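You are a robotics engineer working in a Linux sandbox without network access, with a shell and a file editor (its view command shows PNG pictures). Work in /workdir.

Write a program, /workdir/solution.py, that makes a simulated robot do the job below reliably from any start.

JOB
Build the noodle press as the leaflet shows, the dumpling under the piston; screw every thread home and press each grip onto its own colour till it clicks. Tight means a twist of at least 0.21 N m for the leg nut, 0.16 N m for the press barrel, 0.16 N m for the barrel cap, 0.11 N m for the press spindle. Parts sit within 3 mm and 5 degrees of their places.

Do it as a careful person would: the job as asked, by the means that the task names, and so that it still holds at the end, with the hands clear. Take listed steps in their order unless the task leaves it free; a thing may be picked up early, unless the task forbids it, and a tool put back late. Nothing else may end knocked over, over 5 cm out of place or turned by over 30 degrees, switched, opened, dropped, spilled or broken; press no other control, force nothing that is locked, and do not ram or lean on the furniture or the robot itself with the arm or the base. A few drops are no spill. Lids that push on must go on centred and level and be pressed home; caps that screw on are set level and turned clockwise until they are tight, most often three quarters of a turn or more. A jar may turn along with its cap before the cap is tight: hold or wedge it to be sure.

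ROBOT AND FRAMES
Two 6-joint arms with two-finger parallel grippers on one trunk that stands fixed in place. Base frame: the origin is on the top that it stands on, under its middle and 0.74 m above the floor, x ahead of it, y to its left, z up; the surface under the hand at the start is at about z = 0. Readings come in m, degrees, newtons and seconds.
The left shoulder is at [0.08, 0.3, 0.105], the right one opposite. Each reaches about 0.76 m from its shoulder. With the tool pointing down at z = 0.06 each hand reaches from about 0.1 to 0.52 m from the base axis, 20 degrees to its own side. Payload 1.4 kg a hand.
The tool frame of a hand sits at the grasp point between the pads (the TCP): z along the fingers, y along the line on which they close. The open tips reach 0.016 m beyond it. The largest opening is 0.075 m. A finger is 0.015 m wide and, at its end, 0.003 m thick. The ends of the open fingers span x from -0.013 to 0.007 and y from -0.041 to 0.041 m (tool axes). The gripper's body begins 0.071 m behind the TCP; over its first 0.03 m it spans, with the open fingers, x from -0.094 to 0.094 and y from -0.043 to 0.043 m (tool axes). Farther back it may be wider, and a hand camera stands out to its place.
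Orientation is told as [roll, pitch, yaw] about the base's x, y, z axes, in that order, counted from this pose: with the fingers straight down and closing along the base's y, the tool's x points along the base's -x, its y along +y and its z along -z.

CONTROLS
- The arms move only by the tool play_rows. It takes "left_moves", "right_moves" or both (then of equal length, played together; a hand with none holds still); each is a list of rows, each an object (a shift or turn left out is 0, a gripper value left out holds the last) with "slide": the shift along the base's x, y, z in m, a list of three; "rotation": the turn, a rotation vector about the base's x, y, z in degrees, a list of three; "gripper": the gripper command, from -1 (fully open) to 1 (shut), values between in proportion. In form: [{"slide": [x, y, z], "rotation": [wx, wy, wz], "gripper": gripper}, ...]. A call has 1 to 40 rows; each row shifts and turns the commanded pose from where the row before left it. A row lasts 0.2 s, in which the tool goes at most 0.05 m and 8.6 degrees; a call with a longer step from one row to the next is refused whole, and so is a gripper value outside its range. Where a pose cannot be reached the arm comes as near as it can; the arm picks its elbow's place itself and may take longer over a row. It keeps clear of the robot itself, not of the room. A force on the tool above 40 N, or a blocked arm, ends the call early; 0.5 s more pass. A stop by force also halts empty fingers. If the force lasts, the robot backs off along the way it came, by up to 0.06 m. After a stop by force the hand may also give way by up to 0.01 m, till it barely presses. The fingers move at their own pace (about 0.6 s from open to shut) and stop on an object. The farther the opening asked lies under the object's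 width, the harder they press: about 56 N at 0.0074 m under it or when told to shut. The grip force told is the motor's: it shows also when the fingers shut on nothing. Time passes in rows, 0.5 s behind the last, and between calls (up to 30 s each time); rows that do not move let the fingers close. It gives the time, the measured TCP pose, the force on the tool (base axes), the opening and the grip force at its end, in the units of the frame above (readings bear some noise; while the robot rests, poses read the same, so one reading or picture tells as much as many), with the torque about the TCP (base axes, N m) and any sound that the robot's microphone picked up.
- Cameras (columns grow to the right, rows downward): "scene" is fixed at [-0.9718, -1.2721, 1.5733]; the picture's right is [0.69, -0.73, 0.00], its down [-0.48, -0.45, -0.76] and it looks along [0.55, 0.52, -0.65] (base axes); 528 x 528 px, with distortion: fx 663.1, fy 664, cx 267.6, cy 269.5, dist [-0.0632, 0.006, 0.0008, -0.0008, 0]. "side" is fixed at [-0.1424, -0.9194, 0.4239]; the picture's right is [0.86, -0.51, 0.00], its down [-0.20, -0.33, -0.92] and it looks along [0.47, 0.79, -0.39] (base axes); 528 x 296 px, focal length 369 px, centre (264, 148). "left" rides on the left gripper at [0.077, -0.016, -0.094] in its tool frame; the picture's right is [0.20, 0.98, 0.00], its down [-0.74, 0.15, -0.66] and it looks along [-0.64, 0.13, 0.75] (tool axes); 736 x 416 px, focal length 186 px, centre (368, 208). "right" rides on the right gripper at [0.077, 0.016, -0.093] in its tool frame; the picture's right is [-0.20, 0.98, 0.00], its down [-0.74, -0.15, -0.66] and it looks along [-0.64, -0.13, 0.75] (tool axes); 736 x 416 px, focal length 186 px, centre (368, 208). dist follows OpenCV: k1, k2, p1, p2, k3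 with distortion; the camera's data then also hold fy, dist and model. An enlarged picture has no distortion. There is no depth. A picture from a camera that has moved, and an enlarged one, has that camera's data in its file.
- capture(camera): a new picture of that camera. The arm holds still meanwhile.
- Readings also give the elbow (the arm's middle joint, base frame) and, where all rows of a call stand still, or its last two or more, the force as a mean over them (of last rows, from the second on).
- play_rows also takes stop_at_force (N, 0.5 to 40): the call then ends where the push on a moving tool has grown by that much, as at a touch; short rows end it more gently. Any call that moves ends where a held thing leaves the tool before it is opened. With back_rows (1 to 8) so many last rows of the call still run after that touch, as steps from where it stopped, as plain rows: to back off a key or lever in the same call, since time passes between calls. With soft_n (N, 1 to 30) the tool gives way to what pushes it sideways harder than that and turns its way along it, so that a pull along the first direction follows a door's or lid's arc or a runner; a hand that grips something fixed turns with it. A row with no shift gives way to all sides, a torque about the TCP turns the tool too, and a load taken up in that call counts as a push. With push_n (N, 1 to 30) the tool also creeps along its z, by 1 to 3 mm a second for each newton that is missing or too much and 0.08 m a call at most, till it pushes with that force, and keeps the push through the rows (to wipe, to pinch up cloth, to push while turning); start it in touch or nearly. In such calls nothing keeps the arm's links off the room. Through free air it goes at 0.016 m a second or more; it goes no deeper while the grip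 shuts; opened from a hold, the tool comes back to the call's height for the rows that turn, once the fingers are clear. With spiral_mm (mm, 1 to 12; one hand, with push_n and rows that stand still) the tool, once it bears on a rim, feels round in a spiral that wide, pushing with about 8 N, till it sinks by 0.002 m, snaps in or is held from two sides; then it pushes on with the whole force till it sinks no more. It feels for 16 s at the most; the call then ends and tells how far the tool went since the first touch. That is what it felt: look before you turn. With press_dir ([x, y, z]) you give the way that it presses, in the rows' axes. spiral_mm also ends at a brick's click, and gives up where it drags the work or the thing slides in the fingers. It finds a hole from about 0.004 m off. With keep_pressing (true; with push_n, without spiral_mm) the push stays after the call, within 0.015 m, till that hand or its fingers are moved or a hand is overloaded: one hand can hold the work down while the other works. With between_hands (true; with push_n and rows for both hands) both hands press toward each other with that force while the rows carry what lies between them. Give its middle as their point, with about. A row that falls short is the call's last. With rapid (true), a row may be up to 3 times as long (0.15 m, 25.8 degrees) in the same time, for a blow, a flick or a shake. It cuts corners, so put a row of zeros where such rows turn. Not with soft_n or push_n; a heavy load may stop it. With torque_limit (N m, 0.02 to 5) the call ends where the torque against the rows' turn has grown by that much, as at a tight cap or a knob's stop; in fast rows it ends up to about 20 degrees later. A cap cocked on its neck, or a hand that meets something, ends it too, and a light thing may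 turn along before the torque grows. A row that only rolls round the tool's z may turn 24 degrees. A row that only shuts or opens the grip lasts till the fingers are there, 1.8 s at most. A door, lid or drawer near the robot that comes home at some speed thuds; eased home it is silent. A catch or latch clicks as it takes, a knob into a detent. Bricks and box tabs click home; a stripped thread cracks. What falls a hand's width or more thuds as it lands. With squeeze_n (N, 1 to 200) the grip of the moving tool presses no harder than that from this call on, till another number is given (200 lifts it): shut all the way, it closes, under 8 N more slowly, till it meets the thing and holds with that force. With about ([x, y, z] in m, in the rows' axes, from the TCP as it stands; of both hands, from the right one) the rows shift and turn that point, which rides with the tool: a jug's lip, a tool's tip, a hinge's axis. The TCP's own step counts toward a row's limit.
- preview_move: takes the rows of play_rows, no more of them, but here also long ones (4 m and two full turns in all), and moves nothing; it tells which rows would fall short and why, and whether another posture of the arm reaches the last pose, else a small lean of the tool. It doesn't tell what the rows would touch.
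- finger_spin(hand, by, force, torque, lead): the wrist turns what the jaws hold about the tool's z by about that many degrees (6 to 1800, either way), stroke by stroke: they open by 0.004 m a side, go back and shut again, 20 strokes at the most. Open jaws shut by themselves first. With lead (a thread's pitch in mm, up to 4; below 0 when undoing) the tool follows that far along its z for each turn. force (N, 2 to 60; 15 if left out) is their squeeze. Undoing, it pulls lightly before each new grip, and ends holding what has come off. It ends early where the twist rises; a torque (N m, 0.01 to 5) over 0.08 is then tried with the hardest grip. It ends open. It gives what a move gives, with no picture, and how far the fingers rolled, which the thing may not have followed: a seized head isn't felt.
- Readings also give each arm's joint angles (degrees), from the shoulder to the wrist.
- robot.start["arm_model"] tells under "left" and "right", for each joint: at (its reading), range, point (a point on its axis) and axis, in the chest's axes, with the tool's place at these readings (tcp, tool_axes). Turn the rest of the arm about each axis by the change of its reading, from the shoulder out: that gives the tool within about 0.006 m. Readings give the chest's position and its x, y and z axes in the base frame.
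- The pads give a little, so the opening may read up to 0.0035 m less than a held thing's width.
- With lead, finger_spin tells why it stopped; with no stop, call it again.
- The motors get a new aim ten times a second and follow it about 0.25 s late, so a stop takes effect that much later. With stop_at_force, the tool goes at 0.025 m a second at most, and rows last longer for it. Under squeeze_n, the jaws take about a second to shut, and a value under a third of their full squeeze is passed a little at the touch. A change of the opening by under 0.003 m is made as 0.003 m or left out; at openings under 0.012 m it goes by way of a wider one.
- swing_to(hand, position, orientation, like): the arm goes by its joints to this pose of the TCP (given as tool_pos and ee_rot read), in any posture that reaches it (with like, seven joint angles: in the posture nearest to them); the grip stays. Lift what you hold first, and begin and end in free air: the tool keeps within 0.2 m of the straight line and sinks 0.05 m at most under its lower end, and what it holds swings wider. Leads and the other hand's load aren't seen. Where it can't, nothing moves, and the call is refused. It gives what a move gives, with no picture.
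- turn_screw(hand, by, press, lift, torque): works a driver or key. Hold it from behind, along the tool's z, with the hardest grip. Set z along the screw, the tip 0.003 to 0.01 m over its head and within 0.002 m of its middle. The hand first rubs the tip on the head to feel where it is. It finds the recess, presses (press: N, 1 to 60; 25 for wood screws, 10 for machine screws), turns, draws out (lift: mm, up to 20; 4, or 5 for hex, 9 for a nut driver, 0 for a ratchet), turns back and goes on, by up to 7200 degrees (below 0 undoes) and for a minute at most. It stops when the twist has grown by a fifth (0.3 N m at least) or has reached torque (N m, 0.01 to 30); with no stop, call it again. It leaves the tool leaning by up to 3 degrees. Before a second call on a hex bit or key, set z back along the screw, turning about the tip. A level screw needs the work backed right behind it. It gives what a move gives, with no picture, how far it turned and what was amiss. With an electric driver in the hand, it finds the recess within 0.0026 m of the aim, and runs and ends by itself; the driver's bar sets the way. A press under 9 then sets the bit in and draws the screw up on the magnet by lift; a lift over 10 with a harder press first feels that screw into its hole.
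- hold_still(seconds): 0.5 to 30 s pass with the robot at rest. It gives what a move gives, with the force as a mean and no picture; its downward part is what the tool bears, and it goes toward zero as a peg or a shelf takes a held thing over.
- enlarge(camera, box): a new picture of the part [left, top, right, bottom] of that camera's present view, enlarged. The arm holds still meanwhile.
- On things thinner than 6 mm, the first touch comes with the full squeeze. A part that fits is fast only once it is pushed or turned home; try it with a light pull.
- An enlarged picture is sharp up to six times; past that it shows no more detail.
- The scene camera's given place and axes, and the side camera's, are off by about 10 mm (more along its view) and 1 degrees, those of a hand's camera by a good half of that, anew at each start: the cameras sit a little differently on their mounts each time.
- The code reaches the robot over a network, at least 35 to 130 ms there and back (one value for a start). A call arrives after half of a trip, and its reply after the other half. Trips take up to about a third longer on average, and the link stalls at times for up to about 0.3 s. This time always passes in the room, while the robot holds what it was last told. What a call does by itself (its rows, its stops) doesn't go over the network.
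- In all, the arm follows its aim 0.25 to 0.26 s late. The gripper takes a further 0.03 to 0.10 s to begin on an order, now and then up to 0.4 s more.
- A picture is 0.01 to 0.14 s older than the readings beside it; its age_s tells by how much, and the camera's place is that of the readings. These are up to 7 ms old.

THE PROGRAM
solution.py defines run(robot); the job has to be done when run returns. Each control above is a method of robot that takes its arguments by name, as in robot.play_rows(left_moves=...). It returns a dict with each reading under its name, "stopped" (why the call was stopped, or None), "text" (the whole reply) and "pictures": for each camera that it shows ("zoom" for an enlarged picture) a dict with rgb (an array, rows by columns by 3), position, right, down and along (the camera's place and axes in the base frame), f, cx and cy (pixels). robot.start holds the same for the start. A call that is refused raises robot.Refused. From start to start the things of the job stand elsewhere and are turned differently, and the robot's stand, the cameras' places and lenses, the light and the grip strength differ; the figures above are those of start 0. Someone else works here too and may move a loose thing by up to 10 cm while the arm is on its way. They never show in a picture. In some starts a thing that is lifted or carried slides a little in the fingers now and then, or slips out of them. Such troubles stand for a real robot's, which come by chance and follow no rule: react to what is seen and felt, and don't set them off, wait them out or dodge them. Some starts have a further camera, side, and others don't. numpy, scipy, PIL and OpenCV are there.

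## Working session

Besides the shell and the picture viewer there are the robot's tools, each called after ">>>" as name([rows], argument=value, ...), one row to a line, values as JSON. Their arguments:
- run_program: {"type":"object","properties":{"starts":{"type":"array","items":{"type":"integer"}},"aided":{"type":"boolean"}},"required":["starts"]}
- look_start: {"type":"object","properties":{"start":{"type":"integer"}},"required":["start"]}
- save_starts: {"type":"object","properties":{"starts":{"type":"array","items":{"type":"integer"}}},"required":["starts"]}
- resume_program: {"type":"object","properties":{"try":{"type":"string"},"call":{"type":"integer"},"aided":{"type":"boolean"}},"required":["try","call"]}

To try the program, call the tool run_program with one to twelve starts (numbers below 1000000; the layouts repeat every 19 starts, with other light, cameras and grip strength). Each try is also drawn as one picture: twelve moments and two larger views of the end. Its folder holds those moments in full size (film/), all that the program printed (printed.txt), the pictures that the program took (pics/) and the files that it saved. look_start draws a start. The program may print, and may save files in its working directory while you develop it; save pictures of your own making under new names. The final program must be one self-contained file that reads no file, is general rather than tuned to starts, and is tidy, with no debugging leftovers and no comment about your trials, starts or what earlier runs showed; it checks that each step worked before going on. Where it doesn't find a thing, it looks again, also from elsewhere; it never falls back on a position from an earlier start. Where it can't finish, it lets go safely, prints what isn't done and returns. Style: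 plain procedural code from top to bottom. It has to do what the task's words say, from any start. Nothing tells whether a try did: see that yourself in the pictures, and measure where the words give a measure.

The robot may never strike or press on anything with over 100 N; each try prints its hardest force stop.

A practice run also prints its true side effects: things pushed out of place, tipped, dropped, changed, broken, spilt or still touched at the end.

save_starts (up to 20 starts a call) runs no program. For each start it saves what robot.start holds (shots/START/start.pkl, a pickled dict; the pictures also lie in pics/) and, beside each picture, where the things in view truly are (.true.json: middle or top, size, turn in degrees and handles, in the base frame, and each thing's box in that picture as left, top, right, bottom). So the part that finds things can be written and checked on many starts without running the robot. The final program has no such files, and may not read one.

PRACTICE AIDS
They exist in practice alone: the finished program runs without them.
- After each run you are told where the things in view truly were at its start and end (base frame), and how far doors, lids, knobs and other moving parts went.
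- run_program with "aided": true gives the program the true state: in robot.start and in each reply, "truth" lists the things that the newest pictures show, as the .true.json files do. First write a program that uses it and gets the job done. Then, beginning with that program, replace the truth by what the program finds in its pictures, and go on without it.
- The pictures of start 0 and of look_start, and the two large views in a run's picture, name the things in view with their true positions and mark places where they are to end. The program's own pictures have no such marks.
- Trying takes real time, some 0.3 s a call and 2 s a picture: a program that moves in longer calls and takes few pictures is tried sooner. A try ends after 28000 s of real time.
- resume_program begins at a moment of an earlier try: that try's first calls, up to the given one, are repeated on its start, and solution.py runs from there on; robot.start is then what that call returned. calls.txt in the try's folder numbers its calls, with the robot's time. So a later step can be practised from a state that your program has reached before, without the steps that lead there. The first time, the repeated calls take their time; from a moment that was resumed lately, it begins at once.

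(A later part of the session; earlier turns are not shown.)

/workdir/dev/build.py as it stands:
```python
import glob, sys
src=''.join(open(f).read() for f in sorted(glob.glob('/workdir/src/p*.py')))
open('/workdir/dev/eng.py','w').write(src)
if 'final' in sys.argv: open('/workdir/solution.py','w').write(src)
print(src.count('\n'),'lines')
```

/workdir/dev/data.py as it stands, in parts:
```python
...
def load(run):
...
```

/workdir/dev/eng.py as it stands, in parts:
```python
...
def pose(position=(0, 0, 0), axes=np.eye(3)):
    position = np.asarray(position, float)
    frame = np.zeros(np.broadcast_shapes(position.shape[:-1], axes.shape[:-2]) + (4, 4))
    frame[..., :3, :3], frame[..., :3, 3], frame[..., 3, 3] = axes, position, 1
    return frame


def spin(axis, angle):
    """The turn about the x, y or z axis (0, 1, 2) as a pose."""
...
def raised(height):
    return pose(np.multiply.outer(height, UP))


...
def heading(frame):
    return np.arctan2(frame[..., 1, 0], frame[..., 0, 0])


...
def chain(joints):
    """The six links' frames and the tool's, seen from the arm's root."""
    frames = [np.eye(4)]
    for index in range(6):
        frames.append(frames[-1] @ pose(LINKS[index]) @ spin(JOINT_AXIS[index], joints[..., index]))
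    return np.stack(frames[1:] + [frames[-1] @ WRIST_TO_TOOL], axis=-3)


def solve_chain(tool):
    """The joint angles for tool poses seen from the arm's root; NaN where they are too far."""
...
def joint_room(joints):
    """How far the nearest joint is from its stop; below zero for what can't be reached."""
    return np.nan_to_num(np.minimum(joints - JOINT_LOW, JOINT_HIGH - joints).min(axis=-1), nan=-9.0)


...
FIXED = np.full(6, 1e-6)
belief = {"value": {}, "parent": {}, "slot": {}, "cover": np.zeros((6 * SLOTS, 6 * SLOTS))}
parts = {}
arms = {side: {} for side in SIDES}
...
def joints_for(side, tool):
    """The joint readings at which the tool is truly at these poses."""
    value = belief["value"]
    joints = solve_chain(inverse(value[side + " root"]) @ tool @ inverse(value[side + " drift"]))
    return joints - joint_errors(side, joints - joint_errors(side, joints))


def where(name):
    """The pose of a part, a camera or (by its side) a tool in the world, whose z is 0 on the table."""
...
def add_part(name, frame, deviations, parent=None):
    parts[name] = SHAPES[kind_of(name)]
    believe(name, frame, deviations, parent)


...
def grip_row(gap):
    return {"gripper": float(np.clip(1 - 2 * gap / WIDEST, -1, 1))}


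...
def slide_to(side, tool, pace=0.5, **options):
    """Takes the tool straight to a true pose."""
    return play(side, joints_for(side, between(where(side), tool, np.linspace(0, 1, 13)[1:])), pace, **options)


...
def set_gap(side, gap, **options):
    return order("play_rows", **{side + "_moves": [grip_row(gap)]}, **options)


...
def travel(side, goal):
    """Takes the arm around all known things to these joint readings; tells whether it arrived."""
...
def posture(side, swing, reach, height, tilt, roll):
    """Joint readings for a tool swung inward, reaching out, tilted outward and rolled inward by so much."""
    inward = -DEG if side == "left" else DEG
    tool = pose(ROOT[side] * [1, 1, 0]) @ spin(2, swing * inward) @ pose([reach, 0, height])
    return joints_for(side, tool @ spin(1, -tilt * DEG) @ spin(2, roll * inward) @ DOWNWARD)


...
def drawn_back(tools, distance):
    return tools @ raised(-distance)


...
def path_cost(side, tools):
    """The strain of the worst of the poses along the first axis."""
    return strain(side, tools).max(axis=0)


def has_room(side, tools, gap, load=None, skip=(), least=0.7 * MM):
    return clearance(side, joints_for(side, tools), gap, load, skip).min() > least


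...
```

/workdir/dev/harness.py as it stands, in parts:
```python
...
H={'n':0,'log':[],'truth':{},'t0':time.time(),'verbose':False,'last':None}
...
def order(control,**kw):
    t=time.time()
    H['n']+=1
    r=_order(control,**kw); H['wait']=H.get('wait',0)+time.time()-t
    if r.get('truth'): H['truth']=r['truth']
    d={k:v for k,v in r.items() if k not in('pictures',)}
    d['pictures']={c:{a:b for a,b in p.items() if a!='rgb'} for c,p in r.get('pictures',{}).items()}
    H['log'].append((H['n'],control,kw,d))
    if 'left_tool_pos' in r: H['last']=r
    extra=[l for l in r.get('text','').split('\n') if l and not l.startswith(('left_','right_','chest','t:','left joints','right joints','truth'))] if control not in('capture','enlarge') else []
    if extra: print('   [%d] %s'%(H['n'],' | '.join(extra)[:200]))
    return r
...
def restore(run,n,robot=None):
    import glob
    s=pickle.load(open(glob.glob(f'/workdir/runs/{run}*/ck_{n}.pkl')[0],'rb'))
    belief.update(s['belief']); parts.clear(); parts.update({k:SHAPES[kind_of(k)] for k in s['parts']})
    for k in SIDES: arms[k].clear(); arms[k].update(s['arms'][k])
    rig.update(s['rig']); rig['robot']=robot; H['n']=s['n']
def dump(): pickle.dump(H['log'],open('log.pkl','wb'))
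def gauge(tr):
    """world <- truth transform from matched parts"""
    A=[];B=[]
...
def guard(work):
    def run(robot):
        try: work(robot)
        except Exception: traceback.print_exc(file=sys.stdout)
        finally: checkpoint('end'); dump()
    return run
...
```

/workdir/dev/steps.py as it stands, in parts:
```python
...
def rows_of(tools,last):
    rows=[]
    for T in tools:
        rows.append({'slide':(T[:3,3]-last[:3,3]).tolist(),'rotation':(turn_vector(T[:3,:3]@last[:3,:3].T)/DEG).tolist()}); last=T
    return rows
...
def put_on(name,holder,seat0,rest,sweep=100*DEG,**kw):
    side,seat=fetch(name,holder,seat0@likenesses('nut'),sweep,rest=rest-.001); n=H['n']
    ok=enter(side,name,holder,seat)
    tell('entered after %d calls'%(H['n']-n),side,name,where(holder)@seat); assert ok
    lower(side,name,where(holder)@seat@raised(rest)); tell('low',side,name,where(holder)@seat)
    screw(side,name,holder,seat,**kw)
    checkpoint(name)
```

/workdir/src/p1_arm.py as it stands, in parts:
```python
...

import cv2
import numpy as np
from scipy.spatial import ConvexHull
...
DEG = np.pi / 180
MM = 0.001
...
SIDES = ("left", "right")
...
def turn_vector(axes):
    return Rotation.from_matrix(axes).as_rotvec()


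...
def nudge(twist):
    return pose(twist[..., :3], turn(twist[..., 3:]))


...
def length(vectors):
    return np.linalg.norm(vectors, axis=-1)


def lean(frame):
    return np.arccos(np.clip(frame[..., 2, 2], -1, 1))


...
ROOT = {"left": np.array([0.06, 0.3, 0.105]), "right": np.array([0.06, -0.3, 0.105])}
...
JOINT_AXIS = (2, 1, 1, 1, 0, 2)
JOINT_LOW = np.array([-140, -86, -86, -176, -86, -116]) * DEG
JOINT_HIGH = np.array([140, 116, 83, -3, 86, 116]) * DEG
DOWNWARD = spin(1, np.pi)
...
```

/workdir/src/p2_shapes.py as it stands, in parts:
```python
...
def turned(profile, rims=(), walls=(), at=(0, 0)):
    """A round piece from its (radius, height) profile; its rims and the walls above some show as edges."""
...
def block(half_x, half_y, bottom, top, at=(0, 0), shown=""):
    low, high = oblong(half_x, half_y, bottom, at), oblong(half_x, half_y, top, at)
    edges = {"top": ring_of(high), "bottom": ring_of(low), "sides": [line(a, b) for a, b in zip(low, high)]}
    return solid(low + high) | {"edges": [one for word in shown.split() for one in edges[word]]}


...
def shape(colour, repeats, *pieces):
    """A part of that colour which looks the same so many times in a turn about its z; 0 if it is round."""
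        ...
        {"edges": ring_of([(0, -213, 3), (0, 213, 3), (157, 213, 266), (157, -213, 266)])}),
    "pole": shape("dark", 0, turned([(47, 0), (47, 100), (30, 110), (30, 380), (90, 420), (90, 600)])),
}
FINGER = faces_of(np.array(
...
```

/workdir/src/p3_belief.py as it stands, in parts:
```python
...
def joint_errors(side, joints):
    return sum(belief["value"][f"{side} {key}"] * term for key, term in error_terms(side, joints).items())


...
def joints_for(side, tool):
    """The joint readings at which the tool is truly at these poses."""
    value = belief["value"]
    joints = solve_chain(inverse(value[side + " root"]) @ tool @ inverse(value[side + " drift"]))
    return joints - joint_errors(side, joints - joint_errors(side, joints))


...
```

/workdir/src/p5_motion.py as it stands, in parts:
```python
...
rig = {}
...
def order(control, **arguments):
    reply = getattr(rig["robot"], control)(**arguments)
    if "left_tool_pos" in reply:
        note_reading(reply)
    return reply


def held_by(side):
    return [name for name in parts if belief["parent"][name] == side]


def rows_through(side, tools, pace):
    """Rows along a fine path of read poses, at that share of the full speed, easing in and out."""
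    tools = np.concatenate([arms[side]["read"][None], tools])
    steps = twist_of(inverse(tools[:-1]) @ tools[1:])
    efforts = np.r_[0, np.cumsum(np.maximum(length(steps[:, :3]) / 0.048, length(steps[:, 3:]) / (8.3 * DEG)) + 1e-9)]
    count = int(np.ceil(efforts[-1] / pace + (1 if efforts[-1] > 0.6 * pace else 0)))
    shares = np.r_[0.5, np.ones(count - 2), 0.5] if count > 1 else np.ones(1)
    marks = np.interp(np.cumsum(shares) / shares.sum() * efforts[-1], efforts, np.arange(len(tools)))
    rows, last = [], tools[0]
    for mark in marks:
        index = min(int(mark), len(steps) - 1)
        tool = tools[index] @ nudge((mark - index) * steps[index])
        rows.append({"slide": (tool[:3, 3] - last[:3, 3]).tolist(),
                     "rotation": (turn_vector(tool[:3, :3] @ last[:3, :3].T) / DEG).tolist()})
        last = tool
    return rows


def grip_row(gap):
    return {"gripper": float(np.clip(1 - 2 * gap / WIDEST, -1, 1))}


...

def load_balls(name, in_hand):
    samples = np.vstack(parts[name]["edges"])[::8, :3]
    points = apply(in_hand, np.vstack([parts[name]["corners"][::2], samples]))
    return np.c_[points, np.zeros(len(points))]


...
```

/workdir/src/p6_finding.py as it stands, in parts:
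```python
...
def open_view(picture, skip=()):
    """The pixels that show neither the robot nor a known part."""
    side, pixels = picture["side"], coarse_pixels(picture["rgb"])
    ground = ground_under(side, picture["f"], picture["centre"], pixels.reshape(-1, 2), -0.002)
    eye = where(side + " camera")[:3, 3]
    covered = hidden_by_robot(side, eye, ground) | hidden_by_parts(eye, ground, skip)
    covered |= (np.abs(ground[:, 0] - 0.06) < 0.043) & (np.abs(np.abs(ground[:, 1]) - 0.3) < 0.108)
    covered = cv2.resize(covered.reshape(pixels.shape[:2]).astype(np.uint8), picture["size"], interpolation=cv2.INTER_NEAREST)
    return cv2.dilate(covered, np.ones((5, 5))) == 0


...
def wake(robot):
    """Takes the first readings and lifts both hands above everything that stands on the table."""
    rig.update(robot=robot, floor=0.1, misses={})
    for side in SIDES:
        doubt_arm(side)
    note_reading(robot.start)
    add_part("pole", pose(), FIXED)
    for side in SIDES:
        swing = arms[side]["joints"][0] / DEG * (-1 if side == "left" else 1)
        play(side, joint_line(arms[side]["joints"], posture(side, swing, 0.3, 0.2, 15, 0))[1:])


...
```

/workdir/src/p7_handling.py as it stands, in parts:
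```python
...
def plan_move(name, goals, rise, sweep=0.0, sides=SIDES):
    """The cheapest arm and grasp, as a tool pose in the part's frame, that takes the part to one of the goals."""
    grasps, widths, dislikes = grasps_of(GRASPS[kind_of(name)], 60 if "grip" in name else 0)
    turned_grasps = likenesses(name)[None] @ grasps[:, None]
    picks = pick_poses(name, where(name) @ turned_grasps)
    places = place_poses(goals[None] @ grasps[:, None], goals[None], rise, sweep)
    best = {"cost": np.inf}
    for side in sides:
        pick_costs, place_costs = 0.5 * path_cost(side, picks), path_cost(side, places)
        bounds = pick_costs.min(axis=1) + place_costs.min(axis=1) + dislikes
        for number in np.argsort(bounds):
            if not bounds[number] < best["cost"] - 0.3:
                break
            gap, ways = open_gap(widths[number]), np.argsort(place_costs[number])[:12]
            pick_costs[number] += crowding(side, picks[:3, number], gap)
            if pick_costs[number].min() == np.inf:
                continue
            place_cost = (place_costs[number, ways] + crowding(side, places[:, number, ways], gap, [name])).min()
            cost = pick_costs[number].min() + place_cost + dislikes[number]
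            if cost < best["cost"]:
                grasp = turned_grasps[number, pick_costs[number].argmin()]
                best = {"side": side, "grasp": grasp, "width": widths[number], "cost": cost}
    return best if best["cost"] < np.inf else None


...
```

```bash
cd /workdir && cat > dev/layouts.py <<'E'
import json,glob,numpy as np
def layout(s):
    th={}
    for f in glob.glob(f'/workdir/shots/{s}/pics/*.true.json'):
        for t in json.load(open(f))['things']: th[(t['name'],tuple(t['centre']))]=t
    return [th[k] for k in sorted(th)]
E
cat > /tmp/d.py <<'E'
import sys; sys.path.insert(0,'/workdir/dev')
from layouts import *
for s in range(19):
    L=layout(s); o=[]
    for t in L:
        c=np.array(t['centre'][:2]); 
        for nm,r,lim in (('L',[.06,.3],.15),('R',[.06,-.3],.15),('P',[0,0],.13)):
            if np.linalg.norm(c-r)<lim: o.append('%s %s%s'%(t['name'],nm,((c-r)*1000).round().astype(int)))
        d=min(np.linalg.norm(c-[.06,.3]),np.linalg.norm(c-[.06,-.3]))
        if d>.44: o.append('FAR %s %s %.2f'%(t['name'],c,d))
    print(s,len(L),o)
E
python /tmp/d.py
```

```text
0 16 ['leg nut R[-56  87]', 'leg nut P[  32 -110]', 'noodle dish L[137  15]', 'FAR rice dumpling [0.484 0.149] 0.45']
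1 16 ['barrel cap P[102   3]', 'FAR press barrel [0.322 0.705] 0.48', 'FAR press leg [ 0.466 -0.018] 0.49', 'FAR press leg [0.48 0.03] 0.50', 'FAR press leg [0.493 0.078] 0.49', 'FAR press spindle [ 0.449 -0.076] 0.45']
2 16 ['leg nut R[104  26]', 'FAR noodle die [0.441 0.003] 0.48', 'FAR rice dumpling [0.516 0.412] 0.47']
3 16 ['FAR barrel cap [ 0.479 -0.651] 0.55', 'leg nut R[ 88 100]', 'FAR leg nut [ 0.519 -0.354] 0.46', 'FAR press spindle [ 0.449 -0.56 ] 0.47', 'FAR red spindle grip [ 0.636 -0.511] 0.61', 'FAR rice dumpling [ 0.468 -0.027] 0.49']
4 16 ['FAR press barrel [0.564 0.189] 0.52', 'press piston R[107 -37]', 'FAR red spindle grip [ 0.526 -0.526] 0.52', 'FAR rice dumpling [0.55  0.286] 0.49']
5 16 ['FAR barrel cap [ 0.497 -0.378] 0.44', 'FAR leg nut [ 0.475 -0.583] 0.50', 'FAR noodle die [ 0.483 -0.108] 0.46', 'FAR press barrel [0.589 0.18 ] 0.54', 'FAR rice dumpling [0.473 0.008] 0.51']
6 16 ['FAR leg nut [0.496 0.055] 0.50', 'FAR press leg [ 0.481 -0.163] 0.44', 'FAR press leg [ 0.485 -0.113] 0.46', 'FAR rice dumpling [0.479 0.143] 0.45']
7 16 ['leg nut P[ 77 -47]', 'FAR noodle die [0.495 0.231] 0.44', 'FAR noodle dish [0.265 0.692] 0.44', 'FAR press barrel [0.538 0.637] 0.58', 'FAR press leg [0.465 0.051] 0.48', 'FAR press leg [0.476 0.002] 0.51', 'FAR press leg [ 0.487 -0.047] 0.50', 'press piston L[101 -62]', 'FAR press spindle [ 0.501 -0.105] 0.48', 'red spindle grip R[111  72]', 'FAR rice dumpling [0.422 0.75 ] 0.58']
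8 16 ['FAR barrel cap [ 0.613 -0.283] 0.55', 'FAR press barrel [0.611 0.433] 0.57', 'FAR press leg [ 0.437 -0.056] 0.45', 'FAR red spindle grip [ 0.528 -0.198] 0.48']
9 16 ['barrel cap R[ 81 -87]', 'leg nut R[73 63]', 'FAR leg nut [ 0.421 -0.65 ] 0.50', 'noodle dish L[  98 -108]', 'FAR rice dumpling [0.526 0.063] 0.52']
10 16 ['green spindle grip P[124   6]', 'FAR leg nut [ 0.471 -0.103] 0.46', 'FAR noodle dish [0.32  0.724] 0.50', 'FAR press barrel [0.452 0.749] 0.60', 'FAR press leg [0.44  0.022] 0.47', 'FAR press leg [0.442 0.072] 0.44', 'FAR press spindle [ 0.438 -0.038] 0.46', 'FAR red spindle grip [ 0.552 -0.008] 0.57']
11 16 ['FAR press leg [ 0.44  -0.528] 0.44', 'FAR press spindle [ 0.42  -0.584] 0.46', 'FAR rice dumpling [ 0.499 -0.094] 0.48']
12 16 ['leg nut R[104 -68]', 'FAR press barrel [0.586 0.145] 0.55', 'FAR press spindle [ 0.472 -0.478] 0.45', 'FAR rice dumpling [ 0.496 -0.004] 0.53']
13 16 ['barrel cap R[133  16]', 'leg nut L[133 -49]', 'FAR press barrel [0.5   0.609] 0.54', 'FAR press leg [ 0.46  -0.051] 0.47', 'FAR press leg [ 0.476 -0.003] 0.51', 'FAR press leg [0.492 0.044] 0.50']
14 16 ['leg nut L[  55 -111]', 'FAR press barrel [0.475 0.727] 0.60', 'FAR press leg [ 0.446 -0.014] 0.48', 'FAR press leg [0.446 0.036] 0.47', 'FAR press leg [0.446 0.086] 0.44', 'FAR press spindle [ 0.445 -0.074] 0.45', 'FAR rice dumpling [0.589 0.523] 0.57']
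15 16 ['green spindle grip P[117   3]', 'FAR press barrel [0.424 0.656] 0.51', 'FAR press leg [0.487 0.092] 0.47', 'FAR press leg [0.488 0.042] 0.50', 'FAR press leg [ 0.489 -0.008] 0.52', 'FAR press spindle [ 0.491 -0.068] 0.49']
16 16 ['FAR barrel cap [ 0.429 -0.684] 0.53', 'leg nut R[107  -3]', 'FAR leg nut [ 0.506 -0.267] 0.45', 'FAR press barrel [0.648 0.05 ] 0.64', 'FAR press leg [ 0.463 -0.497] 0.45', 'FAR press leg [ 0.467 -0.547] 0.48', 'press piston R[  66 -102]', 'FAR press spindle [ 0.471 -0.607] 0.51', 'rice dumpling R[ 59 127]']
17 16 ['FAR leg nut [ 0.583 -0.562] 0.58', 'FAR press barrel [0.54  0.128] 0.51', 'FAR press leg [ 0.445 -0.525] 0.45', 'FAR press piston [ 0.197 -0.724] 0.45', 'FAR press spindle [ 0.445 -0.585] 0.48', 'FAR red spindle grip [ 0.312 -0.697] 0.47']
18 16 ['FAR press barrel [0.523 0.24 ] 0.47']
```

```bash
cd /workdir && cat > solution.py <<'E'
import sys; sys.path.insert(0,'/workdir/dev')
from steps import *
import re
def work(robot):
    restore('029',397,robot); side='right'
    slide_to(side,raised(.05)@where(side)); travel(side,posture(side,50,.25,.2,15,0))
    rng=np.random.default_rng(0); out=[]
    def first_bad(T,gapcmd=None):
        q0=arms[side]['joints']; path=solve_chain(T)
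        qs=np.vstack([q0+np.outer(np.arange(1,6)/6,path[0]-q0),path])
        rows=rows_of(chain(qs)[:,6],arms[side]['read'])
        if gapcmd is not None: rows[0]|=grip_row(gapcmd)
        text=robot.preview_move(right_moves=rows)['text']
        return None if 'every' in text else int(re.search(r'\(row (\d+)',text).group(1))-6
    zs=np.linspace(.084,.016,35)
    set_gap(side,0)
    print('shut, lowest tip height; columns x')
    for y in (60,80,100,110,120,130,140,150):
        line=[]
        for x in (-70,-60,-50,-40,-20,0,20,40,50,60,70,80):
            best=99
            for off,tilt in ((90,0),(-90,0),(0,-25),(60,-15),(-60,-15)):
                T=pose(np.c_[np.full(35,x*MM),np.full(35,y*MM),zs-.105])@spin(2,np.arctan2(y,x)+off*DEG)@spin(1,-tilt*DEG)@DOWNWARD
                if not (joint_room(solve_chain(T))>0).all(): continue
                k=first_bad(T); best=min(best,0 if k is None else 99 if k<=0 else round((zs[k]-.016)/MM))
            line.append('%3d'%best)
        print('y%4d'%y,' '.join(line))
    T=pose(np.c_[np.full(35,-.055),np.full(35,.11),zs-.105])@spin(2,59*DEG)@DOWNWARD
    print('gap rows',first_bad(T),first_bad(T,.075)); set_gap(side,.075); print(first_bad(T),first_bad(T,0))
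run=guard(work)
E
```

```text
(no output)
```

>>> resume_program(try="029_start0", call=397, aided=false)

```text
start 0: the program ran to its end; ended at 574 s after 461 calls; force stops 0; side effects: none; picture: runs/032_start0/film.png
truly, at the start (base frame, m): press base middle [0.271, -0.11, 0.018], turned -90.0 degrees; noodle dish middle [0.197, 0.315, 0.014], turned 89.0 degrees; press leg middle [0.377, -0.289, 0.054], turned -90.0 degrees; press leg middle [0.377, -0.339, 0.054], turned -90.0 degrees; press leg middle [0.377, -0.389, 0.054], turned -90.0 degrees; press top plate middle [0.161, 0.113, 0.009], turned -107.0 degrees; noodle die middle [0.176, -0.401, 0.008], turned -166.0 degrees; rice dumpling middle [0.484, 0.149, 0.02], turned 95.0 degrees; press piston middle [0.246, -0.279, 0.015], turned -157.0 degrees; leg nut middle [0.416, -0.161, 0.007], turned 70.0 degrees; leg nut middle [0.004, -0.213, 0.007], turned 132.0 degrees; leg nut middle [0.032, -0.11, 0.007], turned -141.0 degrees; press barrel middle [0.343, 0.299, 0.039], turned 100.0 degrees; barrel cap middle [0.2, -0.536, 0.014], turned -172.0 degrees; press spindle middle [0.377, -0.449, 0.046], turned 0.0 degrees; red spindle grip middle [0.272, -0.39, 0.011], turned -85.0 degrees
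truly, at the end (base frame, m): press base middle [0.271, -0.11, 0.018], turned -90.0 degrees; noodle dish middle [0.272, -0.111, 0.028], turned 84.0 degrees; press leg middle [0.232, -0.179, 0.062], turned -31.0 degrees; press leg middle [0.351, -0.109, 0.062], turned -90.0 degrees; press leg middle [0.23, -0.04, 0.062], turned -60.0 degrees; press top plate middle [0.291, -0.11, 0.093], turned -90.0 degrees; noodle die middle [0.176, -0.401, 0.008], turned -166.0 degrees; rice dumpling middle [0.484, 0.149, 0.02], turned 95.0 degrees; press piston middle [0.246, -0.279, 0.015], turned -157.0 degrees; leg nut middle [0.232, -0.179, 0.101], turned 117.0 degrees; leg nut middle [0.004, -0.213, 0.007], turned 132.0 degrees; leg nut middle [0.032, -0.11, 0.007], turned -141.0 degrees; press barrel middle [0.343, 0.299, 0.039], turned 100.0 degrees; barrel cap middle [0.2, -0.536, 0.014], turned -172.0 degrees; press spindle middle [0.378, -0.449, 0.046], turned -1.0 degrees; red spindle grip middle [0.272, -0.39, 0.011], turned -85.0 degrees
shut, lowest tip height; columns x
y  60   0  24  58  99  99  99  99  62  46   0   0   0
y  80   0  12  48   0   0   0   0   0   0   0   0   0
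y 100   0   0  10   0   0   0   0   0   0   0   0   0
y 110   0   0   0   0   0   0   0   0   0   0   0   0
y 120   0   0   0   0   0   0   0   0   0   0   0   0
y 130   0   0   0   0   0   0   0   0   0   0   0   0
y 140   0   0   0   0   0   0   0   0   0   0   0   0
y 150   0   0   0   0   0   0   0   0   0   0   0   0
gap rows None None
7 7
== [401] end  sim 574 real 71 (waiting 2)
```

```bash
cd /workdir
python - <<'E'
p='/workdir/src/p2_shapes.py'; s=open(p).read()
s=s.replace('''    "pole": shape("dark", 0, turned([(47, 0), (47, 100), (30, 110), (30, 380), (90, 420), (90, 600)])),
''','''    "pole": shape("dark", 0, turned([(47, 0), (47, 90), (22, 110), (22, 380), (80, 420), (80, 600)])),
    "mount": shape("dark", 2, block(39, 103, 0, 10)),
''')
open(p,'w').write(s)
p='/workdir/src/p6_finding.py'; s=open(p).read()
s=s.replace('''    covered |= (np.abs(ground[:, 0] - 0.06) < 0.043) & (np.abs(np.abs(ground[:, 1]) - 0.3) < 0.108)
''','')
s=s.replace('''    add_part("pole", pose(), FIXED)
''','''    add_part("pole", pose(-ROOT["left"]), FIXED, "left root")
    for number, side in enumerate(SIDES, 1):
        add_part(f"mount {number}", raised(-ROOT[side][2]), FIXED, side + " root")
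''')
open(p,'w').write(s)
p='/workdir/src/p5_motion.py'; s=open(p).read()
s=s.replace('''def rows_through(side, tools, pace):''','''def rows_along(tools):
    return [{"slide": (last[:3, 3] - first[:3, 3]).tolist(),
             "rotation": (turn_vector(last[:3, :3] @ first[:3, :3].T) / DEG).tolist()} for first, last in zip(tools, tools[1:])]


def rows_through(side, tools, pace):''')
old=s[s.index('    rows, last = [], tools[0]'):s.index('def grip_row')]
s=s.replace(old,'''    indices = np.minimum(marks.astype(int), len(steps) - 1)
    return rows_along([tools[0], *tools[indices] @ nudge((marks - indices)[:, None] * steps[indices])])


''')
s=s.replace('''def load_balls(''','''def permitted(side, tools, gap):
    """Whether the robot, which keeps clear of itself by its own rules, lets the hand go to these poses."""
    near_body = length(tools[:, None, :2, 3] - [ROOT[side][:2], (0, 0)]).min() < 0.21
    if not near_body:
        return True
    if abs(arms[side]["gap"] - gap) > 2 * MM and not held_by(side):
        set_gap(side, gap, squeeze_n=200)
    goals = joints_for(side, tools)
    joints = np.vstack([np.linspace(arms[side]["joints"], goals[0], 8), goals[1:]])
    text = order("preview_move", **{side + "_moves": rows_along(chain(joints)[:, 6])})["text"]
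    refused = re.search(r"fall short: row ([\\d, ]+)", text)
    return not refused or max(map(int, re.findall(r"\\d+", refused.group(1)))) < 7


def load_balls(''')
open(p,'w').write(s)
p='/workdir/src/p1_arm.py'; s=open(p).read()
s=s.replace('import cv2\n','import re\n\nimport cv2\n')
open(p,'w').write(s)
p='/workdir/src/p7_handling.py'; s=open(p).read()
old=s[s.index('            cost = pick_costs[number].min() + place_cost'):s.index('    return best if best["cost"]')]
s=s.replace(old,'''            costs = pick_costs[number] + place_cost + dislikes[number]
            for way in np.argsort(costs):
                if costs[way] < best["cost"] and permitted(side, picks[2::-1, number, way], gap + 4 * MM):
                    best = {"side": side, "grasp": turned_grasps[number, way], "width": widths[number], "cost": costs[way]}
''')
open(p,'w').write(s)
p='/workdir/dev/harness.py'; s=open(p).read()
s=s.replace("if control not in('capture','enlarge')","if control not in('capture','enlarge','preview_move')")
s=s.replace("    rig.update(s['rig']); rig['robot']=robot; H['n']=s['n']","""    rig.update(s['rig']); rig['robot']=robot; H['n']=s['n']
    if 'mount 1' not in parts:
        add_part("pole", pose(-ROOT["left"]), FIXED, "left root")
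        for number, side in enumerate(SIDES, 1): add_part(f"mount {number}", raised(-ROOT[side][2]), FIXED, side + " root")""")
open(p,'w').write(s)
E
python dev/build.py; cat > solution.py <<'E'
import sys; sys.path.insert(0,'/workdir/dev')
from steps import *
def work(robot):
    restore('029',397,robot); side='right'
    slide_to(side,raised(.05)@where(side)); travel(side,posture(side,50,.25,.2,15,0))
    keep={k:parts[k] for k in ('pole','mount 1','mount 2')}; parts.clear(); parts.update(keep)
    R=belief['value']['right root'][:3,3]*[1,1,0]
    cases=[('nut 1',-56,87),('nut 1',104,26),('nut 1',88,100),('piston',107,-37),('piston',101,62),('red grip',111,72),('nut 1',17,253),('cap',81,-87),('nut 1',73,63),('dish',98,108),('nut 1',104,-68),('nut 1',55,111),('nut 1',107,-3),('piston',66,-102),('dumpling',59,127),('cap',42,297)]
    for name,x,y in cases:
        T=pose(R+[x*MM,y*MM,0])
        if 'grip' in name: T=T@raised(.0102)@spin(1,90*DEG)@raised(-.014)
        add_part(name,T,FIXED); n=H['n']; t=time.process_time()
        p=plan_move(name,pose([.3,-.25,0])@spin(2,np.arange(0,360,15)*DEG)@pose(axes=T[:3,:3])@raised(0)  if 'grip' not in name else pose([.3,-.25,0])@spin(2,np.arange(0,360,15)*DEG)@pose([0,0,T[2,3]],T[:3,:3]),.03,0,['right'])
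        print(name,x,y,'previews',H['n']-n,'cpu %.1f'%(time.process_time()-t),p and (round(p['cost'],2),(joints_for(side,where(name)@p['grasp'])/DEG).round(0),round(lean(p['grasp']@DOWNWARD)/DEG)))
        del parts[name]
run=guard(work)
E
```

```text
1711 lines
```

>>> resume_program(try="029_start0", call=397, aided=false)

```text
start 0: the program ran to its end; ended at 549 s after 40 calls; force stops 0; side effects: none; picture: runs/033_start0/film.png
truly, at the start (base frame, m): press base middle [0.271, -0.11, 0.018], turned -90.0 degrees; noodle dish middle [0.197, 0.315, 0.014], turned 89.0 degrees; press leg middle [0.377, -0.289, 0.054], turned -90.0 degrees; press leg middle [0.377, -0.339, 0.054], turned -90.0 degrees; press leg middle [0.377, -0.389, 0.054], turned -90.0 degrees; press top plate middle [0.161, 0.113, 0.009], turned -107.0 degrees; noodle die middle [0.176, -0.401, 0.008], turned -166.0 degrees; rice dumpling middle [0.484, 0.149, 0.02], turned 95.0 degrees; press piston middle [0.246, -0.279, 0.015], turned -157.0 degrees; leg nut middle [0.416, -0.161, 0.007], turned 70.0 degrees; leg nut middle [0.004, -0.213, 0.007], turned 132.0 degrees; leg nut middle [0.032, -0.11, 0.007], turned -141.0 degrees; press barrel middle [0.343, 0.299, 0.039], turned 100.0 degrees; barrel cap middle [0.2, -0.536, 0.014], turned -172.0 degrees; press spindle middle [0.377, -0.449, 0.046], turned 0.0 degrees; red spindle grip middle [0.272, -0.39, 0.011], turned -85.0 degrees
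truly, at the end (base frame, m): press base middle [0.271, -0.11, 0.018], turned -90.0 degrees; noodle dish middle [0.272, -0.111, 0.028], turned 84.0 degrees; press leg middle [0.232, -0.179, 0.062], turned -31.0 degrees; press leg middle [0.351, -0.109, 0.062], turned -90.0 degrees; press leg middle [0.23, -0.04, 0.062], turned -60.0 degrees; press top plate middle [0.291, -0.11, 0.093], turned -90.0 degrees; noodle die middle [0.176, -0.401, 0.008], turned -166.0 degrees; rice dumpling middle [0.484, 0.149, 0.02], turned 95.0 degrees; press piston middle [0.246, -0.279, 0.015], turned -157.0 degrees; leg nut middle [0.232, -0.179, 0.101], turned 117.0 degrees; leg nut middle [0.004, -0.213, 0.007], turned 132.0 degrees; leg nut middle [0.032, -0.11, 0.007], turned -141.0 degrees; press barrel middle [0.343, 0.299, 0.039], turned 100.0 degrees; barrel cap middle [0.2, -0.536, 0.014], turned -172.0 degrees; press spindle middle [0.378, -0.449, 0.046], turned -1.0 degrees; red spindle grip middle [0.272, -0.39, 0.011], turned -85.0 degrees
nut 1 -56 87 previews 3 cpu 0.2 None
nut 1 104 26 previews 3 cpu 0.1 (np.float64(0.76), array([ -9., -19.,  58., -31.,   4., -37.]), 8)
nut 1 88 100 previews 1 cpu 0.0 (np.float64(0.39), array([ 61., -20.,  56., -34.,   0.,  43.]), 0)
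piston 107 -37 previews 2 cpu 0.0 (np.float64(0.32), array([-34., -27.,  57., -29.,  -1., -42.]), 0)
piston 101 62 previews 1 cpu 0.0 (np.float64(0.3), array([ 45., -26.,  56., -29.,   0.,  44.]), 0)
red grip 111 72 previews 2 cpu 0.1 (np.float64(1.2), array([ 19.,  -0.,  46., -30.,   5., -19.]), 75)
nut 1 17 253 previews 2 cpu 0.1 (np.float64(0.66), array([ 76.,   5.,  34., -38.,   0., -63.]), 0)
cap 81 -87 previews 2 cpu 0.1 (np.float64(0.57), array([-62., -26.,  56., -29.,  -1., -44.]), 0)
nut 1 73 63 previews 8 cpu 0.2 (np.float64(1.57), array([  2.,  -8.,  56., -28.,  12., -31.]), 23)
dish 98 108 previews 2 cpu 0.0 (np.float64(0.82), array([ 75.,  13.,  32., -19., -22., -51.]), 33)
nut 1 104 -68 previews 2 cpu 0.0 (np.float64(0.42), array([-48., -23.,  57., -33.,  -1., -44.]), 0)
nut 1 55 111 previews 1 cpu 0.0 (np.float64(0.46), array([ 47., -24.,  58., -33.,   0., -48.]), 0)
nut 1 107 -3 previews 3 cpu 0.1 (np.float64(0.75), array([-24., -19.,  58., -31.,   4., -37.]), 8)
piston 66 -102 previews 2 cpu 0.0 (np.float64(0.27), array([-43., -25.,  55., -30.,  -1.,  42.]), 0)
dumpling 59 127 previews 2 cpu 0.0 (np.float64(0.22), array([ 53., -19.,  52., -32.,   0., -39.]), 0)
cap 42 297 previews 2 cpu 0.1 (np.float64(0.5), array([ 78.,  18.,  15., -32.,   0., -19.]), 0)
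== [437] end  sim 548 real 9 (waiting 8)
```

```bash
cd /workdir && cat > solution.py <<'E'
import sys; sys.path.insert(0,'/workdir/dev')
from steps import *
def work(robot):
    restore('029',397,robot); side='right'
    slide_to(side,raised(.05)@where(side)); travel(side,posture(side,50,.25,.2,15,0))
    name='nut 2'; print(where(name)[:3,3]-belief['value']['right root'][:3,3])
    for gap in (.045,.036):
      print('gap',gap,' o=ok both, g=guard only ok, m=model only ok, x=neither; yaw 0..345')
      for tilt in (-45,-37,-30,-22,-15,-7,0,7,15,22):
        line=''
        for yaw in np.arange(0,360,7.5):
            T=where(name)@raised(.012)@spin(2,yaw*DEG-heading(where(name)))@spin(1,-tilt*DEG)@DOWNWARD@pose(-PAD)
            P=np.array([drawn_back(T,.05),drawn_back(T,.025),T])
            if path_cost(side,P)==np.inf: line+='.'; continue
            g=permitted(side,P,gap); m=has_room(side,P,gap-.004)
            line+='xmgo'[2*g+m]
        print('%4d'%tilt,line)
run=guard(work)
E
```

```text
(no output)
```

>>> resume_program(try="029_start0", call=397, aided=false)

```text
start 0: the program ran to its end; ended at 580 s after 504 calls; force stops 0; side effects: none; picture: runs/034_start0/film.png
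truly, at the start (base frame, m): press base middle [0.271, -0.11, 0.018], turned -90.0 degrees; noodle dish middle [0.197, 0.315, 0.014], turned 89.0 degrees; press leg middle [0.377, -0.289, 0.054], turned -90.0 degrees; press leg middle [0.377, -0.339, 0.054], turned -90.0 degrees; press leg middle [0.377, -0.389, 0.054], turned -90.0 degrees; press top plate middle [0.161, 0.113, 0.009], turned -107.0 degrees; noodle die middle [0.176, -0.401, 0.008], turned -166.0 degrees; rice dumpling middle [0.484, 0.149, 0.02], turned 95.0 degrees; press piston middle [0.246, -0.279, 0.015], turned -157.0 degrees; leg nut middle [0.416, -0.161, 0.007], turned 70.0 degrees; leg nut middle [0.004, -0.213, 0.007], turned 132.0 degrees; leg nut middle [0.032, -0.11, 0.007], turned -141.0 degrees; press barrel middle [0.343, 0.299, 0.039], turned 100.0 degrees; barrel cap middle [0.2, -0.536, 0.014], turned -172.0 degrees; press spindle middle [0.377, -0.449, 0.046], turned 0.0 degrees; red spindle grip middle [0.272, -0.39, 0.011], turned -85.0 degrees
truly, at the end (base frame, m): press base middle [0.271, -0.11, 0.018], turned -90.0 degrees; noodle dish middle [0.272, -0.111, 0.028], turned 84.0 degrees; press leg middle [0.232, -0.179, 0.062], turned -31.0 degrees; press leg middle [0.351, -0.109, 0.062], turned -90.0 degrees; press leg middle [0.23, -0.04, 0.062], turned -60.0 degrees; press top plate middle [0.291, -0.11, 0.093], turned -90.0 degrees; noodle die middle [0.176, -0.401, 0.008], turned -166.0 degrees; rice dumpling middle [0.484, 0.149, 0.02], turned 95.0 degrees; press piston middle [0.246, -0.279, 0.015], turned -157.0 degrees; leg nut middle [0.232, -0.179, 0.101], turned 117.0 degrees; leg nut middle [0.004, -0.213, 0.007], turned 132.0 degrees; leg nut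 middle [0.032, -0.11, 0.007], turned -141.0 degrees; press barrel middle [0.343, 0.299, 0.039], turned 100.0 degrees; barrel cap middle [0.2, -0.536, 0.014], turned -172.0 degrees; press spindle middle [0.378, -0.449, 0.046], turned -1.0 degrees; red spindle grip middle [0.272, -0.39, 0.011], turned -85.0 degrees
[-0.054  0.087 -0.106]
gap 0.045  o=ok both, g=guard only ok, m=model only ok, x=neither; yaw 0..345
 -45 xxxxxxxxxxxxx.......................xxxx..xxxxxx
 -37 xxxxxxxxxxxxxxxxxxxx................xx.....xxxxx
 -30 xxxxxxxxxxxxxxxxxxxxx........................xxx
 -22 xxxxxxxxxxxxxxxxxxxxx.........................xx
 -15 xxxxxxxxxxxxxxxxxxxxx.........................xx
  -7 xxxxxxxxxxxxxxxxxxxxxxx......................xxx
   0 xxxxxxxxxxxxxxxxxxxxxxxxm.....................xx
   7 xxxxxxxxxxxxxxxxxxxxxxxxxxxxxxxxx...............
  15 ...xxxxxxxxxxxxxxxxxxxxxxxxxxxx.................
  22 .............xxxxxxxxxxxxxxxx...................
gap 0.036  o=ok both, g=guard only ok, m=model only ok, x=neither; yaw 0..345
 -45 xxxxxxxxxxxxx.......................xxxx..xxxxxx
 -37 xxxxxxxxxxxxxxxxxxxx................xx.....xxxxx
 -30 xxxxxxxxxxxxxxxxxxxxx........................xxx
 -22 xxxxxxxxxxxxxxxxxxxxx.........................xx
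 -15 xxxxxxxxxxxxxxxxxxxxx.........................xx
  -7 xxxxxxxxxxxxxxxxxxxxxxx......................xxx
   0 xxxxxxxxxxxxxxxxxxxxxxxxm.....................xx
   7 xxxxxxxxxxxxxxxxxxxxxxxxxxxxxxxxx...............
  15 ...xxxxxxxxxxxxxxxxxxxxxxxxxxxx.................
  22 .............xxxxxxxxxxxxxxxx...................
== [901] end  sim 558 real 65 (waiting 61)
```

```bash
cd /workdir && cat > solution.py <<'E'
import sys; sys.path.insert(0,'/workdir/dev')
from steps import *
def work(robot):
    restore('029',397,robot); side='right'
    slide_to(side,raised(.05)@where(side)); travel(side,posture(side,100,.2,.2,15,0))
    name='nut 2'
    for st in (-30,-20,-10,10,20,30):
      gap=.04; print('side tilt',st)
      for tilt in (-37,-22,-7,7,22):
        line=''
        for yaw in np.arange(0,360,15):
            T=where(name)@raised(.015)@spin(2,yaw*DEG-heading(where(name)))@spin(0,st*DEG)@spin(1,-tilt*DEG)@DOWNWARD@pose(-PAD)
            P=np.array([drawn_back(T,.05),drawn_back(T,.025),T])
            if path_cost(side,P)==np.inf: line+='.'; continue
            g=permitted(side,P,gap); m=has_room(side,P,gap-.004,least=-.005,skip=[name])
            line+='xmgo'[2*g+m]
        print('%4d'%tilt,line)
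run=guard(work)
E
```

```text
(no output)
```

>>> resume_program(try="029_start0", call=397, aided=false)

```text
start 0: the program ran to its end; ended at 562 s after 307 calls; force stops 0; side effects: none; picture: runs/035_start0/film.png
truly, at the start (base frame, m): press base middle [0.271, -0.11, 0.018], turned -90.0 degrees; noodle dish middle [0.197, 0.315, 0.014], turned 89.0 degrees; press leg middle [0.377, -0.289, 0.054], turned -90.0 degrees; press leg middle [0.377, -0.339, 0.054], turned -90.0 degrees; press leg middle [0.377, -0.389, 0.054], turned -90.0 degrees; press top plate middle [0.161, 0.113, 0.009], turned -107.0 degrees; noodle die middle [0.176, -0.401, 0.008], turned -166.0 degrees; rice dumpling middle [0.484, 0.149, 0.02], turned 95.0 degrees; press piston middle [0.246, -0.279, 0.015], turned -157.0 degrees; leg nut middle [0.416, -0.161, 0.007], turned 70.0 degrees; leg nut middle [0.004, -0.213, 0.007], turned 132.0 degrees; leg nut middle [0.032, -0.11, 0.007], turned -141.0 degrees; press barrel middle [0.343, 0.299, 0.039], turned 100.0 degrees; barrel cap middle [0.2, -0.536, 0.014], turned -172.0 degrees; press spindle middle [0.377, -0.449, 0.046], turned 0.0 degrees; red spindle grip middle [0.272, -0.39, 0.011], turned -85.0 degrees
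truly, at the end (base frame, m): press base middle [0.271, -0.11, 0.018], turned -90.0 degrees; noodle dish middle [0.272, -0.111, 0.028], turned 84.0 degrees; press leg middle [0.232, -0.179, 0.062], turned -31.0 degrees; press leg middle [0.351, -0.109, 0.062], turned -90.0 degrees; press leg middle [0.23, -0.04, 0.062], turned -60.0 degrees; press top plate middle [0.291, -0.11, 0.093], turned -90.0 degrees; noodle die middle [0.176, -0.401, 0.008], turned -166.0 degrees; rice dumpling middle [0.484, 0.149, 0.02], turned 95.0 degrees; press piston middle [0.246, -0.279, 0.015], turned -157.0 degrees; leg nut middle [0.232, -0.179, 0.101], turned 117.0 degrees; leg nut middle [0.004, -0.213, 0.007], turned 132.0 degrees; leg nut middle [0.032, -0.11, 0.007], turned -141.0 degrees; press barrel middle [0.343, 0.299, 0.039], turned 100.0 degrees; barrel cap middle [0.2, -0.536, 0.014], turned -172.0 degrees; press spindle middle [0.378, -0.449, 0.046], turned -1.0 degrees; red spindle grip middle [0.272, -0.39, 0.011], turned -85.0 degrees
side tilt -30
 -37 xxx..............xxxxxxx
 -22 mmmxxmmm.............xxx
  -7 mmxmmmo...............xm
   7 ...mm...................
  22 ........................
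side tilt -20
 -37 mmmmxx..m........xx..xxx
 -22 mmmmxmmmx.............xx
  -7 mmmmmmmx..............xx
   7 mmmmmm.........x.......x
  22 ..m.........x...........
side tilt -10
 -37 mmmmxxxmmm........x..xxx
 -22 xmmmmmmxxg............xx
  -7 xmmmmmxxx.............xx
   7 xmmmmmxx.......x........
  22 ..m.......xxxx..........
side tilt 10
 -37 xxxxxxxxmmm........x..xx
 -22 xxxxxxxxxxmm............
  -7 xxxxxxxxxxxom...........
   7 .xxxxxxxxxxmmmmmm.......
  22 .....xxxxxxxmmm.........
side tilt 20
 -37 xxxxxxxxx..........xx..x
 -22 .xxxxxxxxmmm............
  -7 .xxxxxxxxxmmmm..........
   7 ..xxxxxxxxxmmmmm........
  22 ....xxxxxxxmmmm.........
side tilt 30
 -37 xxxxxxxx............xxxx
 -22 .xxxxxxxxxmmm...........
  -7 ...xxxxxxmmmmm..........
   7 ....xxxxxxmmmmm.........
  22 .......xxxmmm...........
== [704] end  sim 536 real 41 (waiting 39)
```

```bash
cd /workdir && python - <<'E'
import pickle
st=pickle.load(open('shots/0/start.pkl','rb'))
for s in ('left','right'):
    m=st['arm_model'][s]
    for j in (m['joints'] if isinstance(m,dict) and 'joints' in m else m): print(s,j if not isinstance(m,dict) or 'joints' in m else (j,m[j]))
E
```

```text
left ('at', [0.22, 24.6, 0.0, 76.6, 78.43, 89.49, 0.76])
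left ('range', [[-148.0, 173.0], [-88.0, 118.0], [0.0, 0.0], [2.0, 175.0], [-88.0, 88.0], [2.0, 178.0], [-118.0, 118.0]])
left ('point', [[0.06, 0.3, -0.0409], [0.08, 0.2999, 0.0], [0.08, 0.2999, 0.0], [0.1899, 0.2995, 0.2401], [0.4419, 0.2985, 0.2514], [0.4819, 0.2984, 0.1776], [0.4426, 0.2982, 0.1421]])
left ('axis', [[0.0, 0.0, -1.0], [0.0039, 1.0, 0.0], [0.0, 0.0, 0.0], [0.0039, 1.0, 0.0], [0.0039, 1.0, 0.0], [1.0, -0.0039, 0.0064], [-0.0064, 0.009, 0.9999]])
left ('slides', [False, False, False, False, False, False, False])
left ('tcp', [0.3994, 0.2966, 0.0108])
left ('tool_axes', [[-0.9999, -0.0094, -0.0063], [-0.0093, 0.9999, -0.0091], [0.0064, -0.009, -0.9999]])
right ('at', [0.27, 24.81, 0.0, 72.93, 81.85, 89.54, 0.73])
right ('range', [[-148.0, 173.0], [-88.0, 118.0], [0.0, 0.0], [2.0, 175.0], [-88.0, 88.0], [2.0, 178.0], [-118.0, 118.0]])
right ('point', [[0.06, -0.3, -0.0409], [0.08, -0.2999, 0.0], [0.08, -0.2999, 0.0], [0.1908, -0.2994, 0.2397], [0.4416, -0.2982, 0.2661], [0.4817, -0.298, 0.1924], [0.4424, -0.2979, 0.1568]])
right ('axis', [[0.0, 0.0, 1.0], [-0.0047, 1.0, 0.0], [0.0, 0.0, 0.0], [-0.0047, 1.0, 0.0], [-0.0047, 1.0, 0.0], [-1.0, -0.0047, -0.0069], [0.0069, 0.008, -0.9999]])
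right ('slides', [False, False, False, False, False, False, False])
right ('tcp', [0.3993, -0.2965, 0.0255])
right ('tool_axes', [[-0.9999, 0.0082, -0.0068], [0.0081, 0.9999, 0.0081], [0.0069, 0.008, -0.9999]])
```

```bash
cd /workdir && python - <<'E'
p='/workdir/src/p1_arm.py'; s=open(p).read()
s=s.replace("np.array([-140, -86,","np.array([-170, -86,").replace("np.array([140, 116,","np.array([170, 116,")
open(p,'w').write(s)
p='/workdir/src/p3_belief.py'; s=open(p).read()
s=s.replace('''    return joints - joint_errors(side, joints - joint_errors(side, joints))''','''    outward = joints[..., :1] * np.sign(ROOT[side][1])
    return np.where(outward < 140 * DEG, joints - joint_errors(side, joints - joint_errors(side, joints)), np.nan)''')
open(p,'w').write(s)
E
python dev/build.py; cat > solution.py <<'E'
import sys; sys.path.insert(0,'/workdir/dev')
from steps import *
def work(robot):
    restore('029',397,robot); side='right'
    slide_to(side,raised(.05)@where(side)); travel(side,posture(side,50,.25,.2,15,0))
    for k in '23': put_on('nut '+k,'leg '+k,raised(.0804),.007,40*DEG)
run=guard(work)
E
```

```text
1712 lines
```

>>> resume_program(try="029_start0", call=397, aided=true)

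```text
start 0: the program ran to its end; ended at 536 s after 7 calls; force stops 0; side effects: none; picture: runs/036_start0/film.png
truly, at the start (base frame, m): press base middle [0.271, -0.11, 0.018], turned -90.0 degrees; noodle dish middle [0.197, 0.315, 0.014], turned 89.0 degrees; press leg middle [0.377, -0.289, 0.054], turned -90.0 degrees; press leg middle [0.377, -0.339, 0.054], turned -90.0 degrees; press leg middle [0.377, -0.389, 0.054], turned -90.0 degrees; press top plate middle [0.161, 0.113, 0.009], turned -107.0 degrees; noodle die middle [0.176, -0.401, 0.008], turned -166.0 degrees; rice dumpling middle [0.484, 0.149, 0.02], turned 95.0 degrees; press piston middle [0.246, -0.279, 0.015], turned -157.0 degrees; leg nut middle [0.416, -0.161, 0.007], turned 70.0 degrees; leg nut middle [0.004, -0.213, 0.007], turned 132.0 degrees; leg nut middle [0.032, -0.11, 0.007], turned -141.0 degrees; press barrel middle [0.343, 0.299, 0.039], turned 100.0 degrees; barrel cap middle [0.2, -0.536, 0.014], turned -172.0 degrees; press spindle middle [0.377, -0.449, 0.046], turned 0.0 degrees; red spindle grip middle [0.272, -0.39, 0.011], turned -85.0 degrees
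truly, at the end (base frame, m): press base middle [0.271, -0.11, 0.018], turned -90.0 degrees; noodle dish middle [0.272, -0.111, 0.028], turned 84.0 degrees; press leg middle [0.232, -0.179, 0.062], turned -31.0 degrees; press leg middle [0.351, -0.109, 0.062], turned -90.0 degrees; press leg middle [0.23, -0.04, 0.062], turned -60.0 degrees; press top plate middle [0.291, -0.11, 0.093], turned -90.0 degrees; noodle die middle [0.176, -0.401, 0.008], turned -166.0 degrees; rice dumpling middle [0.484, 0.149, 0.02], turned 95.0 degrees; press piston middle [0.246, -0.279, 0.015], turned -157.0 degrees; leg nut middle [0.232, -0.179, 0.101], turned 117.0 degrees; leg nut middle [0.004, -0.213, 0.007], turned 132.0 degrees; leg nut middle [0.032, -0.11, 0.007], turned -141.0 degrees; press barrel middle [0.343, 0.299, 0.039], turned 100.0 degrees; barrel cap middle [0.2, -0.536, 0.014], turned -172.0 degrees; press spindle middle [0.378, -0.449, 0.046], turned -1.0 degrees; red spindle grip middle [0.272, -0.39, 0.011], turned -85.0 degrees
Traceback (most recent call last):
  File "/workdir/dev/harness.py", line 53, in run
    try: work(robot)
         ~~~~^^^^^^^
  File "solution.py", line 6, in work
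    for k in '23': put_on('nut '+k,'leg '+k,raised(.0804),.007,40*DEG)
                   ~~~~~~^^^^^^^^^^^^^^^^^^^^^^^^^^^^^^^^^^^^^^^^^^^^^
  File "/workdir/dev/steps.py", line 90, in put_on
    side,seat=fetch(name,holder,seat0@likenesses('nut'),sweep,rest=rest-.001); n=H['n']
              ~~~~~^^^^^^^^^^^^^^^^^^^^^^^^^^^^^^^^^^^^^^^^^^^^^^^^^^^^^^^^^^
  File "/workdir/dev/steps.py", line 4, in fetch
    plan=plan_move(name,where(holder)@seats@raised(rest),mouth+.012,sweep,sides); side=plan['side']
                                                                                       ~~~~^^^^^^^^
TypeError: 'NoneType' object is not subscriptable
== [404] end  sim 536 real 3 (waiting 3)
```

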